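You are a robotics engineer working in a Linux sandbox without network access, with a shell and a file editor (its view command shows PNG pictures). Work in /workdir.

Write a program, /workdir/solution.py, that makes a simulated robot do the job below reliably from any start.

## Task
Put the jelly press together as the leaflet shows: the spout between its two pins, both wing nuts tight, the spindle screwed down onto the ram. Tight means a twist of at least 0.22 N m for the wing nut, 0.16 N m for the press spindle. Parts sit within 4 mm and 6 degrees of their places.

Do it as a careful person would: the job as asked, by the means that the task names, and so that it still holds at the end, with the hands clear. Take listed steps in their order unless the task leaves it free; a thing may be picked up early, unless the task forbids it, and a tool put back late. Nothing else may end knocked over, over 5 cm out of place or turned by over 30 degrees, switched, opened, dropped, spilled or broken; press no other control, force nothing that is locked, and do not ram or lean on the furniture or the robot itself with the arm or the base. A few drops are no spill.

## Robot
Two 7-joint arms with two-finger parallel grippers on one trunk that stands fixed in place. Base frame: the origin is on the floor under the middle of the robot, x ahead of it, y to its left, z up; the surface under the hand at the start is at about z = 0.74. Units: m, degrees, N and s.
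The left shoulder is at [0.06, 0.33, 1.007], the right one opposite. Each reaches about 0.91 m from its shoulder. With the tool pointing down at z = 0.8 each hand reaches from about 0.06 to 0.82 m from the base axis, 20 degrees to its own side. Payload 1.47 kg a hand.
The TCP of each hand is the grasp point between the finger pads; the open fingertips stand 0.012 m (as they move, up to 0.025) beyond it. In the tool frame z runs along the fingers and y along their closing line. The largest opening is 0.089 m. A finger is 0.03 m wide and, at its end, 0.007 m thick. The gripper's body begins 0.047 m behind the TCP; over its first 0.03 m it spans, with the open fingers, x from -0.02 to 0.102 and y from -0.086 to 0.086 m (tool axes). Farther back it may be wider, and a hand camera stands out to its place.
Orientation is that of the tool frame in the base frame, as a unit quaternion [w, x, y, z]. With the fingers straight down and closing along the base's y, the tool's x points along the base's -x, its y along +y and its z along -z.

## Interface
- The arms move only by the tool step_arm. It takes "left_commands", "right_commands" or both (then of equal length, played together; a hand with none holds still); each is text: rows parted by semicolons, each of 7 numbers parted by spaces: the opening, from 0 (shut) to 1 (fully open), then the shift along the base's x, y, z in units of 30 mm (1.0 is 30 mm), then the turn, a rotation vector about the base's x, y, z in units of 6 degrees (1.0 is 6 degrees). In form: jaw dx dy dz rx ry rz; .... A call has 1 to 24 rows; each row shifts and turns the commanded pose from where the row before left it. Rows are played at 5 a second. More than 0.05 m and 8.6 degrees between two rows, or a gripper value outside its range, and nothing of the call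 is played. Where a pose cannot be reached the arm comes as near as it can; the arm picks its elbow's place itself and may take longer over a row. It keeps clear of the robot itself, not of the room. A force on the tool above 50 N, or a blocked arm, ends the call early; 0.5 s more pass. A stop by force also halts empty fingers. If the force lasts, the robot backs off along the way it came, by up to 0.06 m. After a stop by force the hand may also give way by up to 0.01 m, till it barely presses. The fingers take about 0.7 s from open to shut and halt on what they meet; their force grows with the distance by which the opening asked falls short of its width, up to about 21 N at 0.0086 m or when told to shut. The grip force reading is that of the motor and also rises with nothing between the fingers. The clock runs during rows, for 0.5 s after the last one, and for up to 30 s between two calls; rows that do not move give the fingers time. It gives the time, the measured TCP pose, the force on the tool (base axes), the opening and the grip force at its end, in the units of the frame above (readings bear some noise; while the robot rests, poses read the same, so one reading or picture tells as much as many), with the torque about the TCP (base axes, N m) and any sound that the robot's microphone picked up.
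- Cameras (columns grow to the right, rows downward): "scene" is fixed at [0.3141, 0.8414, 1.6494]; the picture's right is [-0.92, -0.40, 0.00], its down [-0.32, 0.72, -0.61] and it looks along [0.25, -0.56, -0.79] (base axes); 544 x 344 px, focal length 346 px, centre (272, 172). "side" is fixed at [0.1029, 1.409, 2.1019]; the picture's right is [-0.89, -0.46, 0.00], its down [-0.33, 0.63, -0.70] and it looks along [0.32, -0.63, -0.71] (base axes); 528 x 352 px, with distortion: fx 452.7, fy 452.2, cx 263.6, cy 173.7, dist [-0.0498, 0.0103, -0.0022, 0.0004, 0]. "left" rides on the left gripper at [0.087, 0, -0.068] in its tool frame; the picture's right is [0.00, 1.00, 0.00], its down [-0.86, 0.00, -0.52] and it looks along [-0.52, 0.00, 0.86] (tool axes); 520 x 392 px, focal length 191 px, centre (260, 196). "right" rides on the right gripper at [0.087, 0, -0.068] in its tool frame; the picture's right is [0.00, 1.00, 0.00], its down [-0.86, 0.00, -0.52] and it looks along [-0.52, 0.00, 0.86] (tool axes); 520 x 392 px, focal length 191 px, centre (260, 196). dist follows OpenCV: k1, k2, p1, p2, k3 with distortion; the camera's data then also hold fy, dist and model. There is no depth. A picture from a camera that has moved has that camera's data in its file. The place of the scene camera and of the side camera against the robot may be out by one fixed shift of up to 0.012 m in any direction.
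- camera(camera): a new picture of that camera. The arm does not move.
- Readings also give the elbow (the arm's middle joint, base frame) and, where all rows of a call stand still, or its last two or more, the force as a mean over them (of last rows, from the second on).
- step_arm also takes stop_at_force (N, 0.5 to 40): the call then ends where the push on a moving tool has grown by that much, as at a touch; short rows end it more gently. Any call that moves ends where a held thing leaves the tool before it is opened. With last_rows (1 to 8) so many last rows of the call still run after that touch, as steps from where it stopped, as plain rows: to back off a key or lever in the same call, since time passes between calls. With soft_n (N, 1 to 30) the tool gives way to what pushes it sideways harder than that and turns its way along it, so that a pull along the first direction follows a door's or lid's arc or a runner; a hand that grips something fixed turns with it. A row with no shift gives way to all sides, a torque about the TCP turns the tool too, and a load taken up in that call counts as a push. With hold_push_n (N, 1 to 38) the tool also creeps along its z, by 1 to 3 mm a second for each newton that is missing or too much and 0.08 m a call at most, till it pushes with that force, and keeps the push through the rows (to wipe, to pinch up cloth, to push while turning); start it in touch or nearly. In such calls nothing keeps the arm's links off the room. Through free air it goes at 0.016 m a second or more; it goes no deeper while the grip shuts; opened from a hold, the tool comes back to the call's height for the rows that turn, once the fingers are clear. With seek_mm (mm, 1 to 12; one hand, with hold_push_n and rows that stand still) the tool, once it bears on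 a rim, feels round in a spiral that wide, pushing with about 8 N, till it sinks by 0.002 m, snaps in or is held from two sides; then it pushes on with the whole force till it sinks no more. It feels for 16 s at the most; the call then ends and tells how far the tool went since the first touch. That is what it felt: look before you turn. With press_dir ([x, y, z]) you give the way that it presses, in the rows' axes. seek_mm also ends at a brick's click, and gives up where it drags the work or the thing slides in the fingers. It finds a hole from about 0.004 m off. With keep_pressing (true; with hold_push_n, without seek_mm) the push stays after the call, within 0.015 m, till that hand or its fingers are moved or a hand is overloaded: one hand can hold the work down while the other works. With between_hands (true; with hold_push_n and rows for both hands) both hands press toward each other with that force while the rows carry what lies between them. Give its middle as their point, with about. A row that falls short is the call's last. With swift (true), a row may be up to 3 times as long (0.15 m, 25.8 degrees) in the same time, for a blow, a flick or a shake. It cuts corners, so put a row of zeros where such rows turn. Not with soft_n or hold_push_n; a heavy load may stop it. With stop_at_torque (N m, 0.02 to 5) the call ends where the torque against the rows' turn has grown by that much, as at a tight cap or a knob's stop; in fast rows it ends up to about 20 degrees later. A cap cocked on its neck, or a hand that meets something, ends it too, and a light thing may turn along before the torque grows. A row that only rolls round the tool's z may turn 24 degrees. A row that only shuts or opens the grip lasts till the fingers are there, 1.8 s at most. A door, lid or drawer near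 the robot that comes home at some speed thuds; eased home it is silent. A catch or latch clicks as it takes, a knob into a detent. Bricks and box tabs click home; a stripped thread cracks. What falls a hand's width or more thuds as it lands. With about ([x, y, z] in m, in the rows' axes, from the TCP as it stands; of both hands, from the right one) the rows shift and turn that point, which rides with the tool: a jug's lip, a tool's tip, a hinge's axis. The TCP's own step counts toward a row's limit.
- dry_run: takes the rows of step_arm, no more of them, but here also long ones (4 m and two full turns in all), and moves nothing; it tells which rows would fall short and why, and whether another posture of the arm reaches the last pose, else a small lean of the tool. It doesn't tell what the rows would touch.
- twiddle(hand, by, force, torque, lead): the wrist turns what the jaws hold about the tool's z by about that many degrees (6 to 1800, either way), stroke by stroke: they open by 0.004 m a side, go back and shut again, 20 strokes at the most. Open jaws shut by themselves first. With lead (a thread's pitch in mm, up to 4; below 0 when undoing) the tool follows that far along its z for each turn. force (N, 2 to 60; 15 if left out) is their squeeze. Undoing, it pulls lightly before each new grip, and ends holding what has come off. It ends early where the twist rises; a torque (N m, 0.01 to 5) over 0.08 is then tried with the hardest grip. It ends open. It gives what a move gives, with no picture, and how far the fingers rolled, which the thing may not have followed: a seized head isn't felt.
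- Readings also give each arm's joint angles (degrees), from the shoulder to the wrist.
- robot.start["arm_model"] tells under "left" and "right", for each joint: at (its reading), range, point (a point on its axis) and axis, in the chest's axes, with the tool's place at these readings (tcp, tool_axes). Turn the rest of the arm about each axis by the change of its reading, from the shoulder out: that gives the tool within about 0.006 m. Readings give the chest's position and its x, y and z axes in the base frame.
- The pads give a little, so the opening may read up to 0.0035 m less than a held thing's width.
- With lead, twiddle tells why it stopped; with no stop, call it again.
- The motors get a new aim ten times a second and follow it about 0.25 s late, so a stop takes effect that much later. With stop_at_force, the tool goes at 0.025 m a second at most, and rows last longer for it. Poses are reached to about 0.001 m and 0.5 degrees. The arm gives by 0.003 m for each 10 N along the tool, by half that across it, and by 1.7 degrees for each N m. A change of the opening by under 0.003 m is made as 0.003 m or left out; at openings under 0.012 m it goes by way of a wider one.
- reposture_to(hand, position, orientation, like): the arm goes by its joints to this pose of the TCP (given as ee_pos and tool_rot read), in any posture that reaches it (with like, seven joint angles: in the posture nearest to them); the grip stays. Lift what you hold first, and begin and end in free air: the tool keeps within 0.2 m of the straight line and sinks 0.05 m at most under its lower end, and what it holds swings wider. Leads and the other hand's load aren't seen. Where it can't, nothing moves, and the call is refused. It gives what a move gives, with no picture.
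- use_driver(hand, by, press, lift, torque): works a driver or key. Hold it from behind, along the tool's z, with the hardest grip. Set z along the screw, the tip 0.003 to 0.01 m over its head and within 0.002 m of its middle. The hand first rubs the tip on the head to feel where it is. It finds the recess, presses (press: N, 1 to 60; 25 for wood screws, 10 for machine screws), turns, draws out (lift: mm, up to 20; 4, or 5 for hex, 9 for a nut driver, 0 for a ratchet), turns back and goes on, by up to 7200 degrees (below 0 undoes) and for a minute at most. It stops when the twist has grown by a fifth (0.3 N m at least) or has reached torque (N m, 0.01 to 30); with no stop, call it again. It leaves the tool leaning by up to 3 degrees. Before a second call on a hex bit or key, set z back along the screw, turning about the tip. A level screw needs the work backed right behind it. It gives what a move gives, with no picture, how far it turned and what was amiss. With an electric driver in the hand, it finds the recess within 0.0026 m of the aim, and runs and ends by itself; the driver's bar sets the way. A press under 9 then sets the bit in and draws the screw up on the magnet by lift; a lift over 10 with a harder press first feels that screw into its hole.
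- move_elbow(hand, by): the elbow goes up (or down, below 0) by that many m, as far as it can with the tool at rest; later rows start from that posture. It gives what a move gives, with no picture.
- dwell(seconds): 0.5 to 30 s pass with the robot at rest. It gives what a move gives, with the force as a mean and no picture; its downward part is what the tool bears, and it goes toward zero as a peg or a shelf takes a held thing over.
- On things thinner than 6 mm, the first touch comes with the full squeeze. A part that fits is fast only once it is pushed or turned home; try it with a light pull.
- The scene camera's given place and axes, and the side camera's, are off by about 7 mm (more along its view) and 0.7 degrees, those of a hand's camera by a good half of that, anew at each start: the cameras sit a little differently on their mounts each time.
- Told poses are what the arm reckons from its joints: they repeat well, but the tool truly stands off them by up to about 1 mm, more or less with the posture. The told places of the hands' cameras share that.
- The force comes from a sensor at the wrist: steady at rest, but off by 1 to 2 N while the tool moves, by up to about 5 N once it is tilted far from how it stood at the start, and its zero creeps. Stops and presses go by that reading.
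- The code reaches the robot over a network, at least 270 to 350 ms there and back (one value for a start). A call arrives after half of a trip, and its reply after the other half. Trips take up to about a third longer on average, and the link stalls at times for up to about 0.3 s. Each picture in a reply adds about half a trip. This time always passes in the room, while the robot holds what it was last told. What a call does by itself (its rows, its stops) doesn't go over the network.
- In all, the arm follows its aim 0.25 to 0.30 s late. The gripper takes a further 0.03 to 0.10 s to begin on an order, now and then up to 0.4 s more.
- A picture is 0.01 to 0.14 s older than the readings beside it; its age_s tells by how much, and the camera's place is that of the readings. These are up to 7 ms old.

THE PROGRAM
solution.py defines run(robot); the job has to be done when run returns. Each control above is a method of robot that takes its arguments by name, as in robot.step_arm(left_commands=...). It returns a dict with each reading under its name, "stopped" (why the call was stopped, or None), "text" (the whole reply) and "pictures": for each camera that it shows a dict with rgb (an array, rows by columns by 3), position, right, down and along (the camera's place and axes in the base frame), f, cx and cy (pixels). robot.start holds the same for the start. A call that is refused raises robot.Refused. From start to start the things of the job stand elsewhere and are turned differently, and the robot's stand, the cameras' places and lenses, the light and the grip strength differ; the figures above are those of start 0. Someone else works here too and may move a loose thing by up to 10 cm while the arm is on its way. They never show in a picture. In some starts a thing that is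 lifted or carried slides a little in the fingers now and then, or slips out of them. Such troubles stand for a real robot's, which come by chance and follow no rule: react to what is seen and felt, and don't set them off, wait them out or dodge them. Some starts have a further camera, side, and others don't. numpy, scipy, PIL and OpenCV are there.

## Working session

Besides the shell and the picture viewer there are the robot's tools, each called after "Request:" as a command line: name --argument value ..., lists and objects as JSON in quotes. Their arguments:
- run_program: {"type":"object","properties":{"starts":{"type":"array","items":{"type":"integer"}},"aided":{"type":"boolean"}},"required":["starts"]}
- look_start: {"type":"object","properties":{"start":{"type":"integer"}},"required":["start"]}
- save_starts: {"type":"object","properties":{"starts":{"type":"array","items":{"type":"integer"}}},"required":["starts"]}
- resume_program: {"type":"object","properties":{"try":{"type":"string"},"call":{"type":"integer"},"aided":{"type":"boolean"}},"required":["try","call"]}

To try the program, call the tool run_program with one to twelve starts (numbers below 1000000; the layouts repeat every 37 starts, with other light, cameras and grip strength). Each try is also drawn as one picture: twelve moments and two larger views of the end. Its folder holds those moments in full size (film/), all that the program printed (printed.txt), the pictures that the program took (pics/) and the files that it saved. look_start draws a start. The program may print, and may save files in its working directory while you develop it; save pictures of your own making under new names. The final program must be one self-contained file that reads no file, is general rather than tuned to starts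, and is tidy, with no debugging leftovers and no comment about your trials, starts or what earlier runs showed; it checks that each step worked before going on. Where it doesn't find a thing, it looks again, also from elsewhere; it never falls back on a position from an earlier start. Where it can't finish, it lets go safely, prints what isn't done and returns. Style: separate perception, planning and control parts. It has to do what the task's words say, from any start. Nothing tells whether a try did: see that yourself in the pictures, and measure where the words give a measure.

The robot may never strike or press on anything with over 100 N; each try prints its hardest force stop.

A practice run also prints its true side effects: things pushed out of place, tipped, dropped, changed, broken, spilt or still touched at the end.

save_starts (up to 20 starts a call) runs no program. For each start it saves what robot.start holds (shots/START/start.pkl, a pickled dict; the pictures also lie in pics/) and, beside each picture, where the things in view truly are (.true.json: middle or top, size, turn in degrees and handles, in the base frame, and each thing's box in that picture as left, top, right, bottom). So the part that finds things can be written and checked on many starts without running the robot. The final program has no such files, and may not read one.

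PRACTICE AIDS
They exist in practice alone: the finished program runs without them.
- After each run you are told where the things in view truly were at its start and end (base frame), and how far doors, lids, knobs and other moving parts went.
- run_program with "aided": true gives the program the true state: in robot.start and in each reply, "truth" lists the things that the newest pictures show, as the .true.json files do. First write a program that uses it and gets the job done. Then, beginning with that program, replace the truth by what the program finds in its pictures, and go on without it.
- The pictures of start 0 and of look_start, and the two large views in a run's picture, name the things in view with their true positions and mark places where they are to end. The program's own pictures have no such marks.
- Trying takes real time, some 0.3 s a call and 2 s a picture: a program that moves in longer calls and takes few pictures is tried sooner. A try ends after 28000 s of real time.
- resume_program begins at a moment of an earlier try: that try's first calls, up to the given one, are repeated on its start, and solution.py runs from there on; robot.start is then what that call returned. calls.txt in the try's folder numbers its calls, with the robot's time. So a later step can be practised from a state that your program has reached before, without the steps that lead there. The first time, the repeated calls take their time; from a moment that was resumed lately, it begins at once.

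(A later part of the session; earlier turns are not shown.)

```bash
cd /workdir && cat src/h_arm.py src/i_hands.py src/g_views.py
```

```text
# =============================================================================================
# Control: one arm's motions and touches
# =============================================================================================


class Trouble(Exception):
    """A step did not work out; the text says which and how."""


class Lost(Trouble):
    """A thing is not where it was believed to be."""

    def __init__(self, thing, how="is not where it was"):
        super().__init__(f"the {thing.kind} {how}")
        self.thing = thing


def read_pose(reply, hand):
    w, *axis = unit(reply[hand + "_tool_rot"])
    angle = wrap(2 * np.arctan2(norm(axis), w))
    return shift(*reply[hand + "_ee_pos"]) @ turn(unit(axis) * angle)


def step_between(start, end):
    return np.r_[origin(end) - origin(start), turn_vector(end @ inverse(start))]


STILL = np.zeros(6)


class Arm:
    """One arm with its gripper and camera."""

    def __init__(self, robot, hand):
        self.robot, self.hand = robot, hand
        chest = shift(*robot.start["chest position"])
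        chest[:3, :3] = np.array(robot.start["chest axes"]).T
        self.chain = Chain(robot.start["arm_model"][hand], chest)
        self.lens, self.held, self.load = Lens(), None, None
        self.bias = np.zeros(3)
        self.read(robot.start)
        self.jaw = self.opening

    def read(self, reply):
        self.reply = reply
        self.stand_at(shift(*self.bias) @ read_pose(reply, self.hand))
        self.joints = np.radians(reply[self.hand + "_joint angles"])
        self.opening = reply[self.hand + "_grip_width"]
        self.force = np.array(reply[self.hand + "_contact_force"])
        self.torque = np.array(reply[self.hand + "_ft_torque"])

    def stand_at(self, tool):
        self.tool = tool
        if self.held:
            self.held.pose = tool @ self.load.pose

    def hold(self, thing):
        """Take it that a thing, or nothing, now rides with the tool."""
        self.held = thing
        self.load = thing and Load(thing.shape, inverse(self.tool) @ thing.pose)

    def rows(self, steps, **options):
        """Play steps, each a shift and a rotation vector; tell why they were stopped, if so."""
        text = "; ".join(" ".join(f"{value:.4f}" for value in (
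            np.clip(self.jaw / WIDEST, 0, 1), *step[:3] / 0.03, *step[3:] / (6 * DEG)))
            for step in np.reshape(steps, (-1, 6)))
        self.read(self.robot.step_arm(**{self.hand + "_commands": text}, **options))
        stopped, thing = self.reply["stopped"], self.held
        if thing and (self.opening < 0.8 * MM or "left the tool" in str(stopped)):
            self.hold(None)
            raise Lost(thing, "slipped out of the fingers")
        return stopped

    def travel(self, poses):
        """Go through poses in free air."""
        while poses:
            chunk, poses = [self.tool] + poses[:22], poses[22:]
            steps = [step_between(a, b) for a, b in zip(chunk, chunk[1:])]
            stopped = self.rows(steps + [STILL] * (not poses))
            distance, angle = apart(self.tool, chunk[-1])
            if stopped or distance > 0.008 or angle > 3 * DEG:
                raise Trouble(f"the {self.hand} arm did not arrive ({stopped or 'fell short'})")

    def nudge(self, step, pace=0.02, **options):
        """Shift and turn by a step, in rows no longer than the pace, and come to rest."""
        step = np.r_[step, STILL][:6]
        count = int(np.clip(np.ceil(max(norm(step[:3]) / pace, norm(step[3:]) / (4 * DEG))), 1, 22))
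        return self.rows([step / count] * count + [STILL] * 2, **options)

    def move(self, goal, pace=0.02, **options):
        return self.nudge(step_between(self.tool, goal), pace, **options)

    def roll(self, angle, pace=22 * DEG, **options):
        """Turn about the tool's own axis; above 0 is the way in which a screw goes in."""
        count = int(np.ceil(abs(angle) / pace))
        return self.rows([np.r_[0, 0, 0, self.tool[:3, 2] * angle / count]] * count + [STILL] * 3,
                         **options)

    def reposture(self, joints):
        """Go by the joints to another posture with the same pose of the tool."""
        try:
            self.read(self.robot.reposture_to(
                hand=self.hand, position=self.reply[self.hand + "_ee_pos"],
                orientation=self.reply[self.hand + "_tool_rot"], like=np.degrees(joints).tolist()))
        except self.robot.Refused:
            self.read(self.robot.move_elbow(hand=self.hand, by=0.2))

    def set_jaw(self, opening):
        self.jaw = opening
        self.rows([STILL] * 3)

    def look(self):
        """A picture; from here on the tool's pose is reckoned as its camera tells it."""
        picture = self.robot.camera(camera=self.hand)["pictures"][self.hand]
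        view = View(picture, self.lens, self.opening)
        self.bias = self.bias + origin(view.tool) - origin(self.tool)
        self.stand_at(view.tool)
        return view


# =============================================================================================
# Control: looking, taking and putting
# =============================================================================================


# Offsets to try when a part doesn't go in, in units of its clearance.
FEELERS = [np.zeros(2)] + [radius * heading(angle * DEG)[:2] for radius, angles in (
    (1, (90, 270, 0, 180)), (1.5, (45, 135, 225, 315)), (2, (0, 180, 90, 270)),
    (2.5, (30, 150, 210, 330)), (3, (0, 180, 90, 270, 60, 120, 240, 300))) for angle in angles]


class Hands:
    """Both arms, at work among the things of a world."""

    def __init__(self, robot):
        self.world = World()
        self.arms = {hand: Arm(robot, hand) for hand in HANDS}
        self.chains = {hand: arm.chain for hand, arm in self.arms.items()}
        self.planner = Planner(self.world, self.chains)
        self.parked = set()

    def room(self, arm, *without):
        return self.planner.room(arm.held, *without, balls=arm.chain.balls(arm.joints)[:7])

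    def route(self, arm, goal):
        return find_route(arm.chain, arm.joints, arm.tool, goal, self.room(arm),
                          max(arm.opening, arm.jaw), arm.load)

    def go(self, arm, goal, stay_above=False):
        route = self.route(arm, goal)
        if route is None:
            raise Trouble(f"the {arm.hand} hand finds no clear way")
        arm.travel(route.across + route.down * (not stay_above))

    def relax(self, arm):
        """Undo the roll that the upper arm has gathered, with the hand high and empty."""
        if abs(arm.joints[2]) > 35 * DEG and not arm.held:
            self.go(arm, arm.chain.pulled_in(raised(arm.tool, max(SURVEY_HEIGHT - arm.tool[2, 3], 0))))
            joints = arm.chain.elbow_up(arm.tool)
            if joints is not None:
                arm.reposture(joints)
                note("relaxed", arm.hand, np.degrees(arm.joints).round())

    def park(self, arm):
        if arm.hand not in self.parked:
            side = np.sign(arm.chain.shoulder[1])
            self.relax(arm)
            self.go(arm, tool_pose((0.3, side * 0.55, SURVEY_HEIGHT + 0.02), side * 130 * DEG))
            self.relax(arm)
            self.parked.add(arm.hand)

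    def use(self, hand):
        """One arm, with the other out of its way."""
        for other in self.arms.values():
            if other.hand != hand:
                self.park(other)
        self.parked.discard(hand)
        return self.arms[hand]

    def tour(self, stops):
        """Pictures from some hands and poses, in a handy order."""
        def detour(stop):
            hand, tool = stop
            return 9 * (hand in self.parked) + np.dot(apart(self.arms[hand].tool, tool), (1, 0.2))

        views, stops = [], list(stops)
        while stops:
            hand, tool = stops.pop(np.argmin([detour(stop) for stop in stops]))
            arm = self.use(hand)
            self.relax(arm)
            arm.jaw = arm.jaw if arm.held else WIDEST
            route = self.route(arm, tool)
            if route:
                arm.travel(route.across + route.down)
                views.append(arm.look())
        return views

    def survey(self, views):
        """Pictures that, with the given ones, show all of the table that is within reach."""
        for count in (6, 9):
            outline = self.world.outline = table_outline(views)
            if outline is None:
                raise Trouble("the table is not in sight")
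            cells = grid(outline.min(0), outline.max(0), 0.04)
            near = np.min([norm(cells - chain.shoulder) for chain in self.chains.values()], 0) < 0.97
            cells = cells[near & (depth_inside(outline, cells) > 0)]
            views = views + self.tour(next_views(self.chains, views, cells, outline, count, 0.012))
        self.world.outline = table_outline(views)
        return views

    def look(self, arm):
        """A picture, against which the pose of a held part is checked."""
        view = arm.look()
        if arm.held:
            self.world.check_in_hand(arm.held, view)
            arm.hold(arm.held)
        return view

    def choose(self, transfers):
        """The first of some transfers for which the arm finds its way; or None."""
        for arm in self.arms.values():
            self.relax(arm)
        for take, seat in itertools.islice(transfers, 12):
            arm, tool = self.arms[take.hand], take.thing.pose @ take.grip.closing
            load = Load(take.thing.shape, inverse(take.grip.pose))
            room = self.room(arm, take.thing)
            there = find_route(arm.chain, arm.joints, arm.tool, tool, room, take.opening)
            goal = raised(seat.pose, seat.entry + 4 * MM) @ take.grip.pose
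            if there and find_route(arm.chain, there.joints, tool, goal, room, take.grip.width, load):
                return take, seat
            note("no route for", take.hand, take.thing.kind, "there" if not there else "on", origin(tool), yaw_and_lean(tool)[0] / DEG, lean_of(tool) / DEG)
        return None

    def take(self, take):
        """Pick a thing up and lift it clear of what it rested on."""
        arm, thing, grip = self.use(take.hand), take.thing, take.grip
        note("TAKE", take.hand, thing.kind, thing.middle, "tilt", round(tilt_of(thing.pose) / DEG), "lean", round(lean_of(thing.pose @ grip.closing) / DEG), "width", grip.width, "opening", take.opening)
        arm.jaw = take.opening
        above = thing.cloud[:, 2].max() + 0.012 - lowest(thing.pose @ grip.closing, take.opening)
        for stay_above in (True, False):
            goal = arm.chain.pulled_in(raised(thing.pose @ grip.closing, above))
            self.go(arm, goal, stay_above)
            if not self.world.confirm(thing, self.look(arm), FLAT if lying(thing) else freedom(thing)):
                raise Lost(thing)
        goal = thing.pose @ grip.closing
        arm.move(arm.chain.pulled_in(raised(goal, above - 0.004)))
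        if arm.move(goal, 0.005, stop_at_force=6) and apart(arm.tool, goal)[0] > 2.5 * MM:
            arm.nudge(Z * above)
            raise Lost(thing)
        arm.set_jaw(0)
        if not max(0.55 * grip.width - 3 * MM, 0.8 * MM) < arm.opening < grip.width + 2.5 * MM:
            arm.set_jaw(take.opening)
            arm.nudge(Z * above)
            raise Lost(thing)
        centring = carry(inverse(arm.tool), origin(goal))[1]
        thing.pose = goal @ shift(y=-centring) @ inverse(grip.pose)
        arm.hold(thing)
        arm.move(arm.chain.pulled_in(raised(arm.tool, 0.03)), 0.005)
        self.look(arm)
        return arm

    def aim(self, arm, seat, height):
        """The tool's pose at which its load stands at a height over a seat."""
        return raised(seat.pose, height) @ inverse(arm.load.pose)

    def sight(self, arm, seat):
        """Fit the load and the seat's base to one picture."""
        view = self.look(arm)
        focus = origin(seat.pose) if arm.held.kind in SMALL else None
        if seat.base and not self.world.confirm(seat.base, view, focus=focus):
            note("BASE NOT CONFIRMED")
        note("   off", carry(inverse(seat.pose), origin(arm.held.pose)) / MM, turn_vector(inverse(seat.pose) @ arm.held.pose) / DEG)

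    def hover(self, arm, seat):
        """Bring the load to just over the place where it may first touch its seat."""
        self.go(arm, self.aim(arm, seat, seat.entry + 8 * MM), stay_above=True)
        self.sight(arm, seat)
        for height in (20 * MM, 4 * MM):
            for _ in range(3):
                goal = self.aim(arm, seat, seat.entry + height)
                rise = max(arm.tool[2, 3] - goal[2, 3], 0)
                arm.move(arm.chain.pulled_in(raised(goal, rise)))
                if not arm.move(arm.chain.pulled_in(goal), 0.005, stop_at_force=4):
                    break
                arm.nudge(Z * 15 * MM)
                self.sight(arm, seat)
            else:
                raise Trouble(f"something is in the way of the {arm.held.kind}")
            self.sight(arm, seat)
        arm.move(self.aim(arm, seat, seat.entry + 4 * MM), stop_at_force=4)

    def put(self, arm, seat):
        """Bring the load onto a seat and let it go."""
        self.hover(arm, seat)
        if not (self.start_thread if seat.twist else self.feel_in)(arm, seat):
            raise Trouble(f"the {arm.held.kind} does not go in")
        self.let_go(arm)

    def feel_in(self, arm, seat):
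        """Lower the load, feeling for the way in with light touches; tell whether it went in."""
        def height():
            return arm.held.pose[2, 3] - seat.pose[2, 3] - seat.release

        over = self.aim(arm, seat, seat.entry + 3 * MM)
        for offset in FEELERS:
            if any(offset):
                arm.nudge(Z * 2.5 * MM)
                arm.move(raised(over, arm.tool[2, 3] - over[2, 3]) @ shift(*offset * 0.7 * MM))
            arm.nudge(-Z * (height() + 4 * MM * (not seat.release)), 0.0015, stop_at_force=4)
            note("LEFT", height() / MM)
            if not seat.entry or height() < (seat.entry - seat.release) / 2:
                return True
        return False

    def start_thread(self, arm, seat):
        """Set the load on its thread and turn it; tell whether it then stands a light pull."""
        down = (-Z).tolist()
        for _ in range(3):
            arm.nudge(-Z * 14 * MM, 0.001, stop_at_force=3)
            note("LEFT", (arm.held.pose[2, 3] - seat.pose[2, 3]) / MM)
            if arm.held.pose[2, 3] > seat.pose[2, 3]:
                arm.rows([STILL] * 3, hold_push_n=6, seek_mm=4, press_dir=down)
            arm.nudge(np.r_[0, 0, 0, -Z * seat.twist], hold_push_n=4, press_dir=down,
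                      about=(origin(arm.held.pose) - origin(arm.tool)).tolist())
            height = arm.tool[2, 3]
            arm.nudge(Z * 6 * MM, 0.001, stop_at_force=7)
            if arm.tool[2, 3] < height + 1.5 * MM:
                return True
            self.hover(arm, seat)
        return False

    def tighten(self, thing):
        """Turn a threaded part, stroke by stroke, till it takes its twist; tell whether it did."""
        thread = THREADS[thing.kind]

        def stance(chain, wrist):
            point = carry(thing.pose, thread.height * Z)
            return driving_pose(chain, point, azimuth(point - chain.shoulder) + np.pi + wrist)

        arm = self.use(min(HANDS, key=lambda hand: norm(thing.middle - self.chains[hand].shoulder)))
        wrist = yaw_of(thing.pose) - azimuth(thing.middle - arm.chain.shoulder)
        wrist = wrap(wrist - 30 * DEG, np.pi) + 30 * DEG
        if stance(arm.chain, wrist) is None:
            raise Trouble(f"the {thing.kind} is out of reach")
        self.relax(arm)
        arm.jaw = thread.back
        self.go(arm, raised(stance(arm.chain, wrist), 0.022))
        for _ in range(round(thread.turns * 2 * np.pi / (thread.stroke - thread.play))):
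            if arm.move(stance(arm.chain, wrist), 0.005, stop_at_force=8):
                break
            arm.set_jaw(thread.drive)
            tight = self.stroke(arm, -thread.stroke / 2, thread.twist)
            turned = wrist - arm.chain.wrist_angle(arm.tool) - thread.play
            thing.pose = thing.pose @ place(0, 0, -thread.pitch * turned / (2 * np.pi), -turned)
            arm.set_jaw(thread.back)
            if tight:
                break
            wrist = thread.stroke / 2
            arm.roll(-thread.stroke)
        arm.move(arm.chain.pulled_in(raised(arm.tool, 0.035)), 0.008)
        return tight

    def stroke(self, arm, end, twist):
        """Roll on to a wrist angle, slowly once it gets stiff; tell whether the twist is held."""
        def left():
            return arm.chain.wrist_angle(arm.tool) - end

        if not arm.roll(left(), 12 * DEG, stop_at_torque=0.12) and arm.torque[2] < twist:
            return False
        for _ in range(int(left() / (4 * DEG)) + 1):
            arm.roll(4 * DEG, 2 * DEG)
            note("twist", arm.torque[2], arm.opening / MM, arm.chain.wrist_angle(arm.tool) / DEG)
            if all(arm.torque[2] > twist and not arm.rows([STILL]) for _ in range(3)):
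                return True
        return False

    def let_go(self, arm):
        thing = arm.held
        arm.hold(None)
        arm.set_jaw(max(arm.opening + 9 * MM, 0.013))
        above = thing.cloud[:, 2].max() + 0.01 - lowest(arm.tool, arm.opening)
        arm.move(arm.chain.pulled_in(raised(arm.tool, max(above, 0.01))), 0.008)


# =============================================================================================
# Planning: where to look from
# =============================================================================================

SURVEY_HEIGHT = TABLE + 0.32


def coverage(view, cells):
    """How well a view shows each cell from each of four sides."""
    sight = view.eye - cells
    sides = np.array([X, Y, -X, -Y])
    facing = np.maximum(unit(sight * (1, 1, 0)) @ sides.T, 0) ** 2
    sharpness = np.minimum(0.42 / norm(sight), 1.1) ** 3
    return facing * (sharpness * view.shows(cells))[:, None]


def next_views(chains, views, cells, outline, count, least_gain):
    """The hands and tool poses whose pictures would add the most to what is seen of the cells."""
    options = []
    for hand, chain in chains.items():
        for radius, bearing, facing in itertools.product(
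                (0.32, 0.42, 0.52, 0.62), np.arange(-120, 121, 15) * DEG,
                np.arange(45, 316, 45) * DEG):
            point = chain.shoulder * (1, 1, 0) + radius * heading(bearing) + SURVEY_HEIGHT * Z
            own_side = point[1] * np.sign(chain.shoulder[1]) > -0.1
            if own_side and -0.06 < depth_inside(outline, point):
                tool = tool_pose(point, bearing + facing)
                options.append((hand, tool, coverage(views[0].imagined(tool), cells)))
    covered, chosen = sum(coverage(view, cells) for view in views), []
    while options and len(chosen) < count:
        gains = [np.mean(np.exp(-2 * covered) * (1 - np.exp(-2 * more))) for *_, more in options]
        if max(gains) < least_gain:
            break
        hand, tool, more = options.pop(int(np.argmax(gains)))
        covered = covered + more
        chosen.append((hand, tool))
    return chosen


def views_round(chains, point, height, count):
    """Hands and tool poses that show a point from several sides, with the camera over it."""
    chosen = []
    for yaw in np.arange(count) * 2 * np.pi / count:
        options = []
        for (hand, chain), turned in itertools.product(chains.items(), np.radians([0, 25, -25])):
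            tool = chain.pulled_in(tool_pose(point * (1, 1, 0) + height * Z
                                             - 0.02 * heading(yaw + turned), yaw + turned))
            aside = norm((origin(tool) - point)[:2])
            if abs(chain.wrist_angle(tool)) < 150 * DEG:
                options.append((aside + 0.05 * abs(turned) + 0.1 * chain.stretch(tool), hand, tool))
        chosen += [option[1:] for option in sorted(options, key=lambda option: option[0])[:1]]
    return chosen
```

```bash
cd /workdir && cat src/f_route.py src/e_world.py t27.py
```

```text
# =============================================================================================
# Planning: reach, clearance and routes
# =============================================================================================

LONGEST_ARM = 0.642       # from shoulder to wrist, with the elbow still a little bent
FLANGE = 0.247            # from the TCP back to the level of the wrist joint
WRIST_OFFSET = 0.076      # from the tool's axis to the wrist joint
ROW_SHIFT, ROW_TURN = 0.035, 8 * DEG
OVER_LOOSE_THINGS = TABLE + 0.115
BERTH = 0.02              # clearance kept while crossing the table

Load = namedtuple("Load", "shape pose")               # a held part; its pose is in the tool's frame
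Route = namedtuple("Route", "across down joints")


class Chain:
    """The joints of one arm."""

    def __init__(self, model, chest):
        self.zero, self.limits = np.radians(model["at"]), np.radians(model["range"])
        self.points = carry(chest, model["point"])
        self.axes = unit(np.array(model["axis"]) @ chest[:3, :3].T)
        self.shoulder = self.points[0]
        self.tool = chest @ shift(*model["tcp"])
        self.tool[:3, :3] = chest[:3, :3] @ np.array(model["tool_axes"]).T
        quarter, half = (np.array([turned_about(p, a * angle)
                                   for p, a in zip(self.points, self.axes)])
                         for angle in (np.pi / 2, np.pi))
        self.fixed = (np.eye(4) + half) / 2
        self.cosine, self.sine = np.eye(4) - self.fixed, quarter - self.fixed

    def forward(self, joints):
        """The tool's pose, and a point and the direction of each joint's axis."""
        angles = (joints - self.zero)[:, None, None]
        frames = np.array(list(itertools.accumulate(
            self.fixed + np.cos(angles) * self.cosine + np.sin(angles) * self.sine, np.matmul)))
        points, axes = (np.einsum("nij,nj->ni", frames[:, :3, :3], v)
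                        for v in (self.points, self.axes))
        return frames[-1] @ self.tool, points + frames[:, :3, 3], axes

    def solve(self, joints, tool, moving=np.ones(7), rounds=12):
        """The joints that the least motion leads to for this pose, or None."""
        for _ in range(rounds):
            now, points, axes = self.forward(joints)
            error = np.r_[origin(tool) - origin(now), turn_vector(tool @ inverse(now))]
            if norm(error) < 1e-3:
                inside = np.all(np.abs(joints - self.limits.mean(1))
                                < np.ptp(self.limits, axis=1) / 2 - 3 * DEG)
                return joints if inside else None
            slopes = np.hstack([np.cross(axes, origin(now) - points), axes]) * moving[:, None]
            step = slopes @ np.linalg.solve(slopes.T @ slopes + 1e-4 * np.eye(6), error)
            joints = joints + step * min(1, 0.3 / np.abs(step).max())
        return None

    def elbow_up(self, tool):
        """The joints for a pose with the upper arm not rolled, or None."""
        guess = np.radians([0, 10, 0, 100, 0, 90, 0])
        guess[0] = azimuth(origin(tool) - self.shoulder) * self.axes[0, 2]
        return self.solve(guess, tool, np.arange(7) != 2, 40)

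    def stretch(self, tools):
        """About how far the wrist stands from the shoulder at each pose."""
        axis = tools[..., :3, 2]
        back = self.shoulder - tools[..., :3, 3] + FLANGE * axis
        along = np.sum(back * axis, -1)
        return np.hypot(along, norm(back - along[..., None] * axis) - WRIST_OFFSET)

    def wrist_angle(self, tools):
        """About how far the last joint is turned from the middle of its range at each pose."""
        side, axis = tools[..., :3, 0], tools[..., :3, 2]
        level = side + (axis - Z) * side[..., 2:] / (1.0001 - axis[..., 2:])
        out = tools[..., :3, 3] - self.shoulder
        return wrap(np.arctan2(level[..., 1], level[..., 0]) - np.arctan2(out[..., 1], out[..., 0]))

    def effort(self, tools):
        """How awkward each pose is for the arm; infinite if it is out of reach."""
        lean, stretch, wrist = lean_of(tools), self.stretch(tools), abs(self.wrist_angle(tools))
        cost = lean + 10 * np.maximum(stretch - 0.61, 0) + np.maximum(wrist - 125 * DEG, 0)
        return np.where((lean < 58 * DEG) & (stretch < LONGEST_ARM) & (wrist < 155 * DEG),
                        cost, np.inf)

    def pulled_in(self, tool):
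        """The pose, drawn level toward the shoulder till it is within reach."""
        inward = unit((self.shoulder - origin(tool)) * (1, 1, 0))
        for _ in range(20):
            excess = self.stretch(tool) - LONGEST_ARM
            if excess < 0.1 * MM:
                break
            tool = shift(*inward * excess) @ tool
        return tool

    def balls(self, joints):
        """Middles of balls that cover the links; the first ones cover the column."""
        tool, points, _ = self.forward(joints)
        bones = [self.shoulder - 0.26 * Z, *points[[0, 2, 3, 4]],
                 origin(tool) - FLANGE * tool[:3, 2]]
        return np.vstack([np.linspace(a, b, n) for a, b, n in
                          zip(bones, bones[1:], (7, 7, 2, 9, 3))])


class Room:
    """What a moving hand must keep clear of: points on things, and balls on the robot."""

    LINK = 0.06

    def __init__(self, points, robot_balls=()):
        self.points = np.reshape(points, (-1, 3))
        self.balls = np.reshape(robot_balls, (-1, 3))
        self.tree = cKDTree(self.points)

    def gap(self, shape, pose, enough=BERTH):
        """The clearance of a body from the things, the table aside."""
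        near = self.tree.query_ball_point(carry(pose, shape.middle), shape.radius + enough,
                                          return_sorted=False)
        gap = shape.gap(carry(inverse(pose), self.points[near]), enough)
        return min(gap, shape.gap(carry(inverse(pose), self.balls), enough + self.LINK) - self.LINK)

    def hand_gap(self, tool, opening, load=None, enough=BERTH):
        gap = self.gap(gripper(opening), tool, enough)
        return min(gap, self.gap(load.shape, tool @ load.pose, enough)) if load else gap

    def links_clear(self, balls):
        """Whether an arm's moving links are clear of the table, the things and the robot."""
        balls = balls[14:]
        others = norm(balls[:, None] - self.balls[7:]).min(initial=1) - 2 * self.LINK
        things = self.tree.query(balls, distance_upper_bound=0.1)[0].min() - self.LINK
        return min(others, things, balls[:, 2].min() - self.LINK - TABLE) > 0.005


def lowest(tool, opening, load=None):
    """The height of the lowest point of a hand and what it holds."""
    low = carry(tool, gripper(opening).corners)[:, 2].min()
    return min(low, carry(tool @ load.pose, load.shape.corners)[:, 2].min()) if load else low


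def glide(start, end, spin=None, when=(0, 1), step=ROW_SHIFT):
    """Tool poses along a line, turning by spin about the vertical over a part of the way."""
    (yaw, lean), (last_yaw, last_lean) = yaw_and_lean(start), yaw_and_lean(end)
    spin = wrap(last_yaw - yaw) if spin is None else spin
    moves = norm(origin(end) - origin(start)) / step
    turns = 1.05 * np.hypot(spin, norm(last_lean - lean)) / ROW_TURN
    knots = np.unique([0, *when, 1])
    poses = []
    for a, b in zip(knots, knots[1:]):
        count = max(moves * (b - a), turns if a == when[0] else 0, 1e-6)
        for t in np.linspace(a, b, int(np.ceil(count)) + 1)[1:]:
            share = np.interp(t, when, (0, 1))
            poses.append(tool_pose(origin(start) + t * (origin(end) - origin(start)),
                                   yaw + share * spin, lean + share * (last_lean - lean)))
    return poses


def follow(chain, joints, poses, room):
    """The joints at the end of a way, or None if the arm can't go it."""
    for pose in poses:
        joints = chain.solve(joints, pose)
        if joints is None or not room.links_clear(chain.balls(joints)):
            return None
    return joints


def find_route(chain, joints, start, goal, room, opening, load=None):
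    """A route that leads up, across and down to the goal; or None."""
    def column(foot, height):
        line = glide(foot, raised(foot, height - foot[2, 3]), step=0.02)
        return [foot] + [chain.pulled_in(pose) for pose in line]

    def clear(poses, margin):
        return all(room.hand_gap(pose, opening, load, margin + MM) >= margin for pose in poses)

    margins = [min(most, room.hand_gap(end, opening, load) - slack)
               for end, most, slack in ((start, 0, 2 * MM), (goal, 3 * MM, 0.7 * MM))]
    base = max(end[2, 3] + max(0, OVER_LOOSE_THINGS - lowest(end, opening, load))
               for end in (start, goal))
    spin = wrap(yaw_and_lean(goal)[0] - yaw_and_lean(start)[0])
    for height in base + np.array([0, 0.02, 0.045, 0.07, 0.1, 0.14, 0.18, 0.23]):
        up, down = column(start, height), column(goal, height)[::-1]
        if not (clear(up, margins[0]) and clear(down, margins[1])):
            continue
        for way, when in itertools.product((spin, spin - np.copysign(2 * np.pi, spin)),
                                           ((0, 1), (0.5, 1), (0, 0.5))):
            across = [chain.pulled_in(pose) for pose in glide(up[-1], down[0], way, when)]
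            if min(lowest(pose, opening, load) for pose in across) < OVER_LOOSE_THINGS - 0.01:
                continue
            if clear(across, BERTH - MM):
                end = follow(chain, joints, up[1:] + across + down[1:], room)
                if end is not None:
                    return Route(up[1:] + across, down[1:], end)
    return None


# =============================================================================================
# Perception: what is believed about the room
# =============================================================================================

LARGE = ("stand", "yoke", "ring", "rack", "board", "hoop", "pan")
SMALL = ("washer", "nut")


class World:
    """The table and the things on it."""

    def __init__(self):
        self.things, self.outline = [], None

    def every(self, kind):
        return [thing for thing in self.things if thing.kind == kind]

    def loose(self, kind):
        return [thing for thing in self.every(kind) if not thing.fitted]

    def fitted(self, kind):
        return [thing for thing in self.every(kind) if thing.fitted]

    def besides(self, *things):
        return [thing for thing in self.things if thing not in things]

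    def missing(self, kind):
        return KINDS[kind].count - len(self.every(kind))

    def chart(self, views, lenses):
        """Find the table and the things in a first survey, and calibrate the lenses on them."""
        region = grown(self.outline, 0.02)
        for lens in lenses:
            aim_lens([view for view in views if view.lens is lens])
        self.find(LARGE, views, region, leniency=0.7)
        fit(self.things, [FLAT] * len(self.things), views, (), (4, 3, 3, 2, 2, 1.4), lenses)
        self.things = [thing for thing in self.things
                       if polish(thing, views, self.things) > KINDS[thing.kind].least]
        for kinds in (LARGE, ("stave", "ram", "spindle")):
            self.find(kinds, views, region)
            fit(self.things, [freedom(thing) for thing in self.things], views, (),
                (2, 2, 1.4, 1.4, 1, 1), lenses)
        self.things += find_clutter(views, self.things, self.outline)
        for board in self.every("board"):
            self.find(("washer",), views, grown(board.cloud[:, :2], 0.01))

    def find(self, kinds, views, region, hints=(), leniency=1.0):
        """Search a region for the missing things of some kinds, for as long as more are found."""
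        for kind in kinds:
            while self.missing(kind):
                known = [thing for thing in self.things if thing.kind != "clutter"
                         or (kind in SMALL and thing.shape.high[2] > TABLE + 0.05)]
                poses = [hint.pose for hint in hints if hint.kind == kind]
                found = search(kind, views, known, region, self.missing(kind), poses,
                               kind not in LARGE or bool(poses))
                note("found", kind, [(round(v, 2), t.middle.round(3), round(tilt_of(t.pose) / DEG)) for t, v in found[:self.missing(kind) + 1]])
                found = [thing for thing, value in found if value > leniency * KINDS[kind].least]
                if not found:
                    break
                self.things += found[:self.missing(kind)]

    def take_stock(self, views, region, kinds, hints=()):
        """From new pictures, forget what has left a region and look there for what is missing."""
        for thing in list(self.things):
            if thing.fitted or depth_inside(region, thing.middle) < 0:
                continue
            if thing.kind == "clutter":
                gone = thing.shape.radius < 0.1
            else:
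                gone = (self.in_sight(thing, views)
                        and polish(thing, views, self.things) < 0.8 * KINDS[thing.kind].least)
            if gone:
                note("gone", thing.kind, thing.middle)
                self.things.remove(thing)
        self.find([kind for kind in KINDS if kind in kinds or kind not in SMALL],
                  views, region, hints)
        self.things += find_clutter(views, self.things, self.outline, region)

    def in_sight(self, thing, views):
        """Whether the pictures would show enough of a thing to tell that it is there."""
        return exposure(thing, views, self.things) > 0.55

    def refit(self, thing, view, spread, starts, focus=None):
        """The best fit to one picture that is found from some poses, and its merit."""
        others, fits = self.besides(thing), []
        widest = np.clip(3 * MM * view.focal / norm(view.eye - thing.middle), 2.5, 6)
        for start in starts:
            trial, value = thing.moved(start), -1
            for _ in range(4):
                rival = trial.moved(trial.pose)
                fit([rival], [spread], [view], others, [*np.geomspace(widest, 1, 6), 1], focus=focus)
                gain = merit(rival, [view], others) - value
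                if gain < 0.02:
                    break
                trial, value = rival, value + gain
            fits.append((trial.pose, value))
        return max(fits, key=lambda pair: pair[1])

    def confirm(self, thing, view, spread=FLAT + UPWARD, focus=None):
        """Refit a thing to a new picture, if that bears it out; far only on clear evidence."""
        others = self.besides(thing)
        steady = thing.moved(thing.pose)
        fit([steady], [spread * 0.025], [view], others, (1.4, 1.4, 1, 1), focus=focus)
        pose, value = steady.pose, merit(steady, [view], others)
        far, more = self.refit(thing, view, spread, [thing.pose], focus)
        note("confirm", thing.kind, round(value, 2), (steady.middle - thing.middle) / MM, round(more, 2), (thing.moved(far).middle - thing.middle) / MM, turn_vector(far @ inverse(thing.pose)) / DEG)
        if more > value + 0.04:
            pose, value = far, more
        if value < 0.6 * KINDS[thing.kind].least:
            return not self.in_sight(thing, [view])
        thing.pose = pose
        return True

    def check_in_hand(self, thing, view):
        """Refit a held thing; far only if the picture clearly shows that it has slid."""
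        others, play = self.besides(thing), play_in_hand(thing, view.tool)

        def support(trial):
            return edge_support(trial, [view], others)[0]

        sags = np.arange(-1, 3.1, 0.5) if norm(play[3:, 1]) > 0.5 * DEG else [0]
        trials = [thing.moved(raised(twisted(thing.pose, sag * play[:, 1], thing.middle), -drop))
                  for drop in np.arange(-2, 15, 1.5) * MM for sag in sags]
        steady, trials = thing.moved(thing.pose), sorted(trials, key=support)[-3:]
        fit([steady], [play * 0.3], [view], others, (2, 1.4, 1, 1))
        for trial in trials:
            fit([trial], [play], [view], others, (4, 2.8, 2, 1.4, 1, 1))
        slid = max(trials, key=support)
        best = slid if support(slid) > support(steady) + 0.04 else steady
        note("inhand", thing.kind, round(support(steady), 2), round(support(slid), 2), ((best.middle - thing.middle) @ view.tool[:3, :3] / MM).round(1), (turn_vector(best.pose @ inverse(thing.pose)) @ view.tool[:3, :3] / DEG).round(1), "MOVED" * int(apart(best.pose, thing.pose)[0] > 1.5 * MM))
        thing.pose = best.pose
"""offline planner dry run on the survey bed"""
from sv2 import *
import dev
S=pickle.load(open('shots/0/start.pkl','rb'))
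class R: start=S
def desc(tag,take,seat): 
    th=take.thing; return '[%s %s %s w%.0f/%.0f lean%.0f,%.0f%s%s]'%(tag,th.kind[:3],take.hand[0],take.grip.width*1e3,take.opening*1e3,lean_of(th.pose@take.grip.closing)/DEG,lean_of(seat.pose@take.grip.pose)/DEG,' tilt%.0f'%(tilt_of(seat.pose)/DEG) if tilt_of(seat.pose)>0.05 else '',' lev' if apart(take.grip.pose,take.grip.closing)[1]>0.01 else '')
for n in (list(map(int,sys.argv[2:])) or range(37))[int(sys.argv[1])::2]:
    H=Job(R()); W=H.world; W.outline=world(bed(n),cks(bed(n))[0])[0].outline
    W.things=[Thing(k,p,Shape(s,6*MM) if s else None) for k,p,s in pickle.load(open('/tmp/w%d.pkl'%n,'rb'))]
    W.things=[t for t in W.things if t.kind!='clutter' or t.shape.high[2]>TABLE+0.05]
    for a in H.arms.values():
        side=np.sign(a.chain.shoulder[1]); r=H.route(a,tool_pose((0.3, side * 0.55, SURVEY_HEIGHT + 0.02), side * 130 * DEG)); a.joints=r.joints; a.tool=a.chain.forward(r.joints)[0]
    H.relax=lambda a: None
    for a in H.arms.values(): a.joints=a.chain.elbow_up(a.tool)
    relays=0; out=[]; t0=time.time()
    if W.missing('washer'): W.things.append(Thing('washer',W.every('board')[0].pose@shift(0.0055,0,0.016)))
    for kind in ORDER:
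        for k in range(len(W.every(kind))):
            for tries in range(4):
                plan=H.plan(kind)
                if not plan:
                    out.append('FAIL %s %d'%(kind,k)); pickle.dump([(t.kind,t.pose,t.fitted,t.shape.solids if t.kind=='clutter' else None) for t in W.things],open('/tmp/f%d%s.pkl'%(n,kind),'wb')); th=W.loose(kind)[0]; th.pose=H.planner.next_seat(kind)[0].pose; th.fitted=True; break
                take,seat=plan; th=take.thing
                if lying(th) or (not seat.base and tries) or seat.base and lean_of(seat.pose@take.grip.pose)>0.05: out.append(desc('put' if seat.base else 'relay',take,seat))
                if not seat.base: relays+=1
                th.pose=seat.pose
                if seat.base: th.fitted=True; break
                if tilt_of(th.pose)<0.5: th.pose=place(*th.middle[:2],TABLE,yaw_of(th.pose))
    print(n,'R%d'%relays,' '.join(out),'%.0fs'%(time.time()-t0),flush=True)
```

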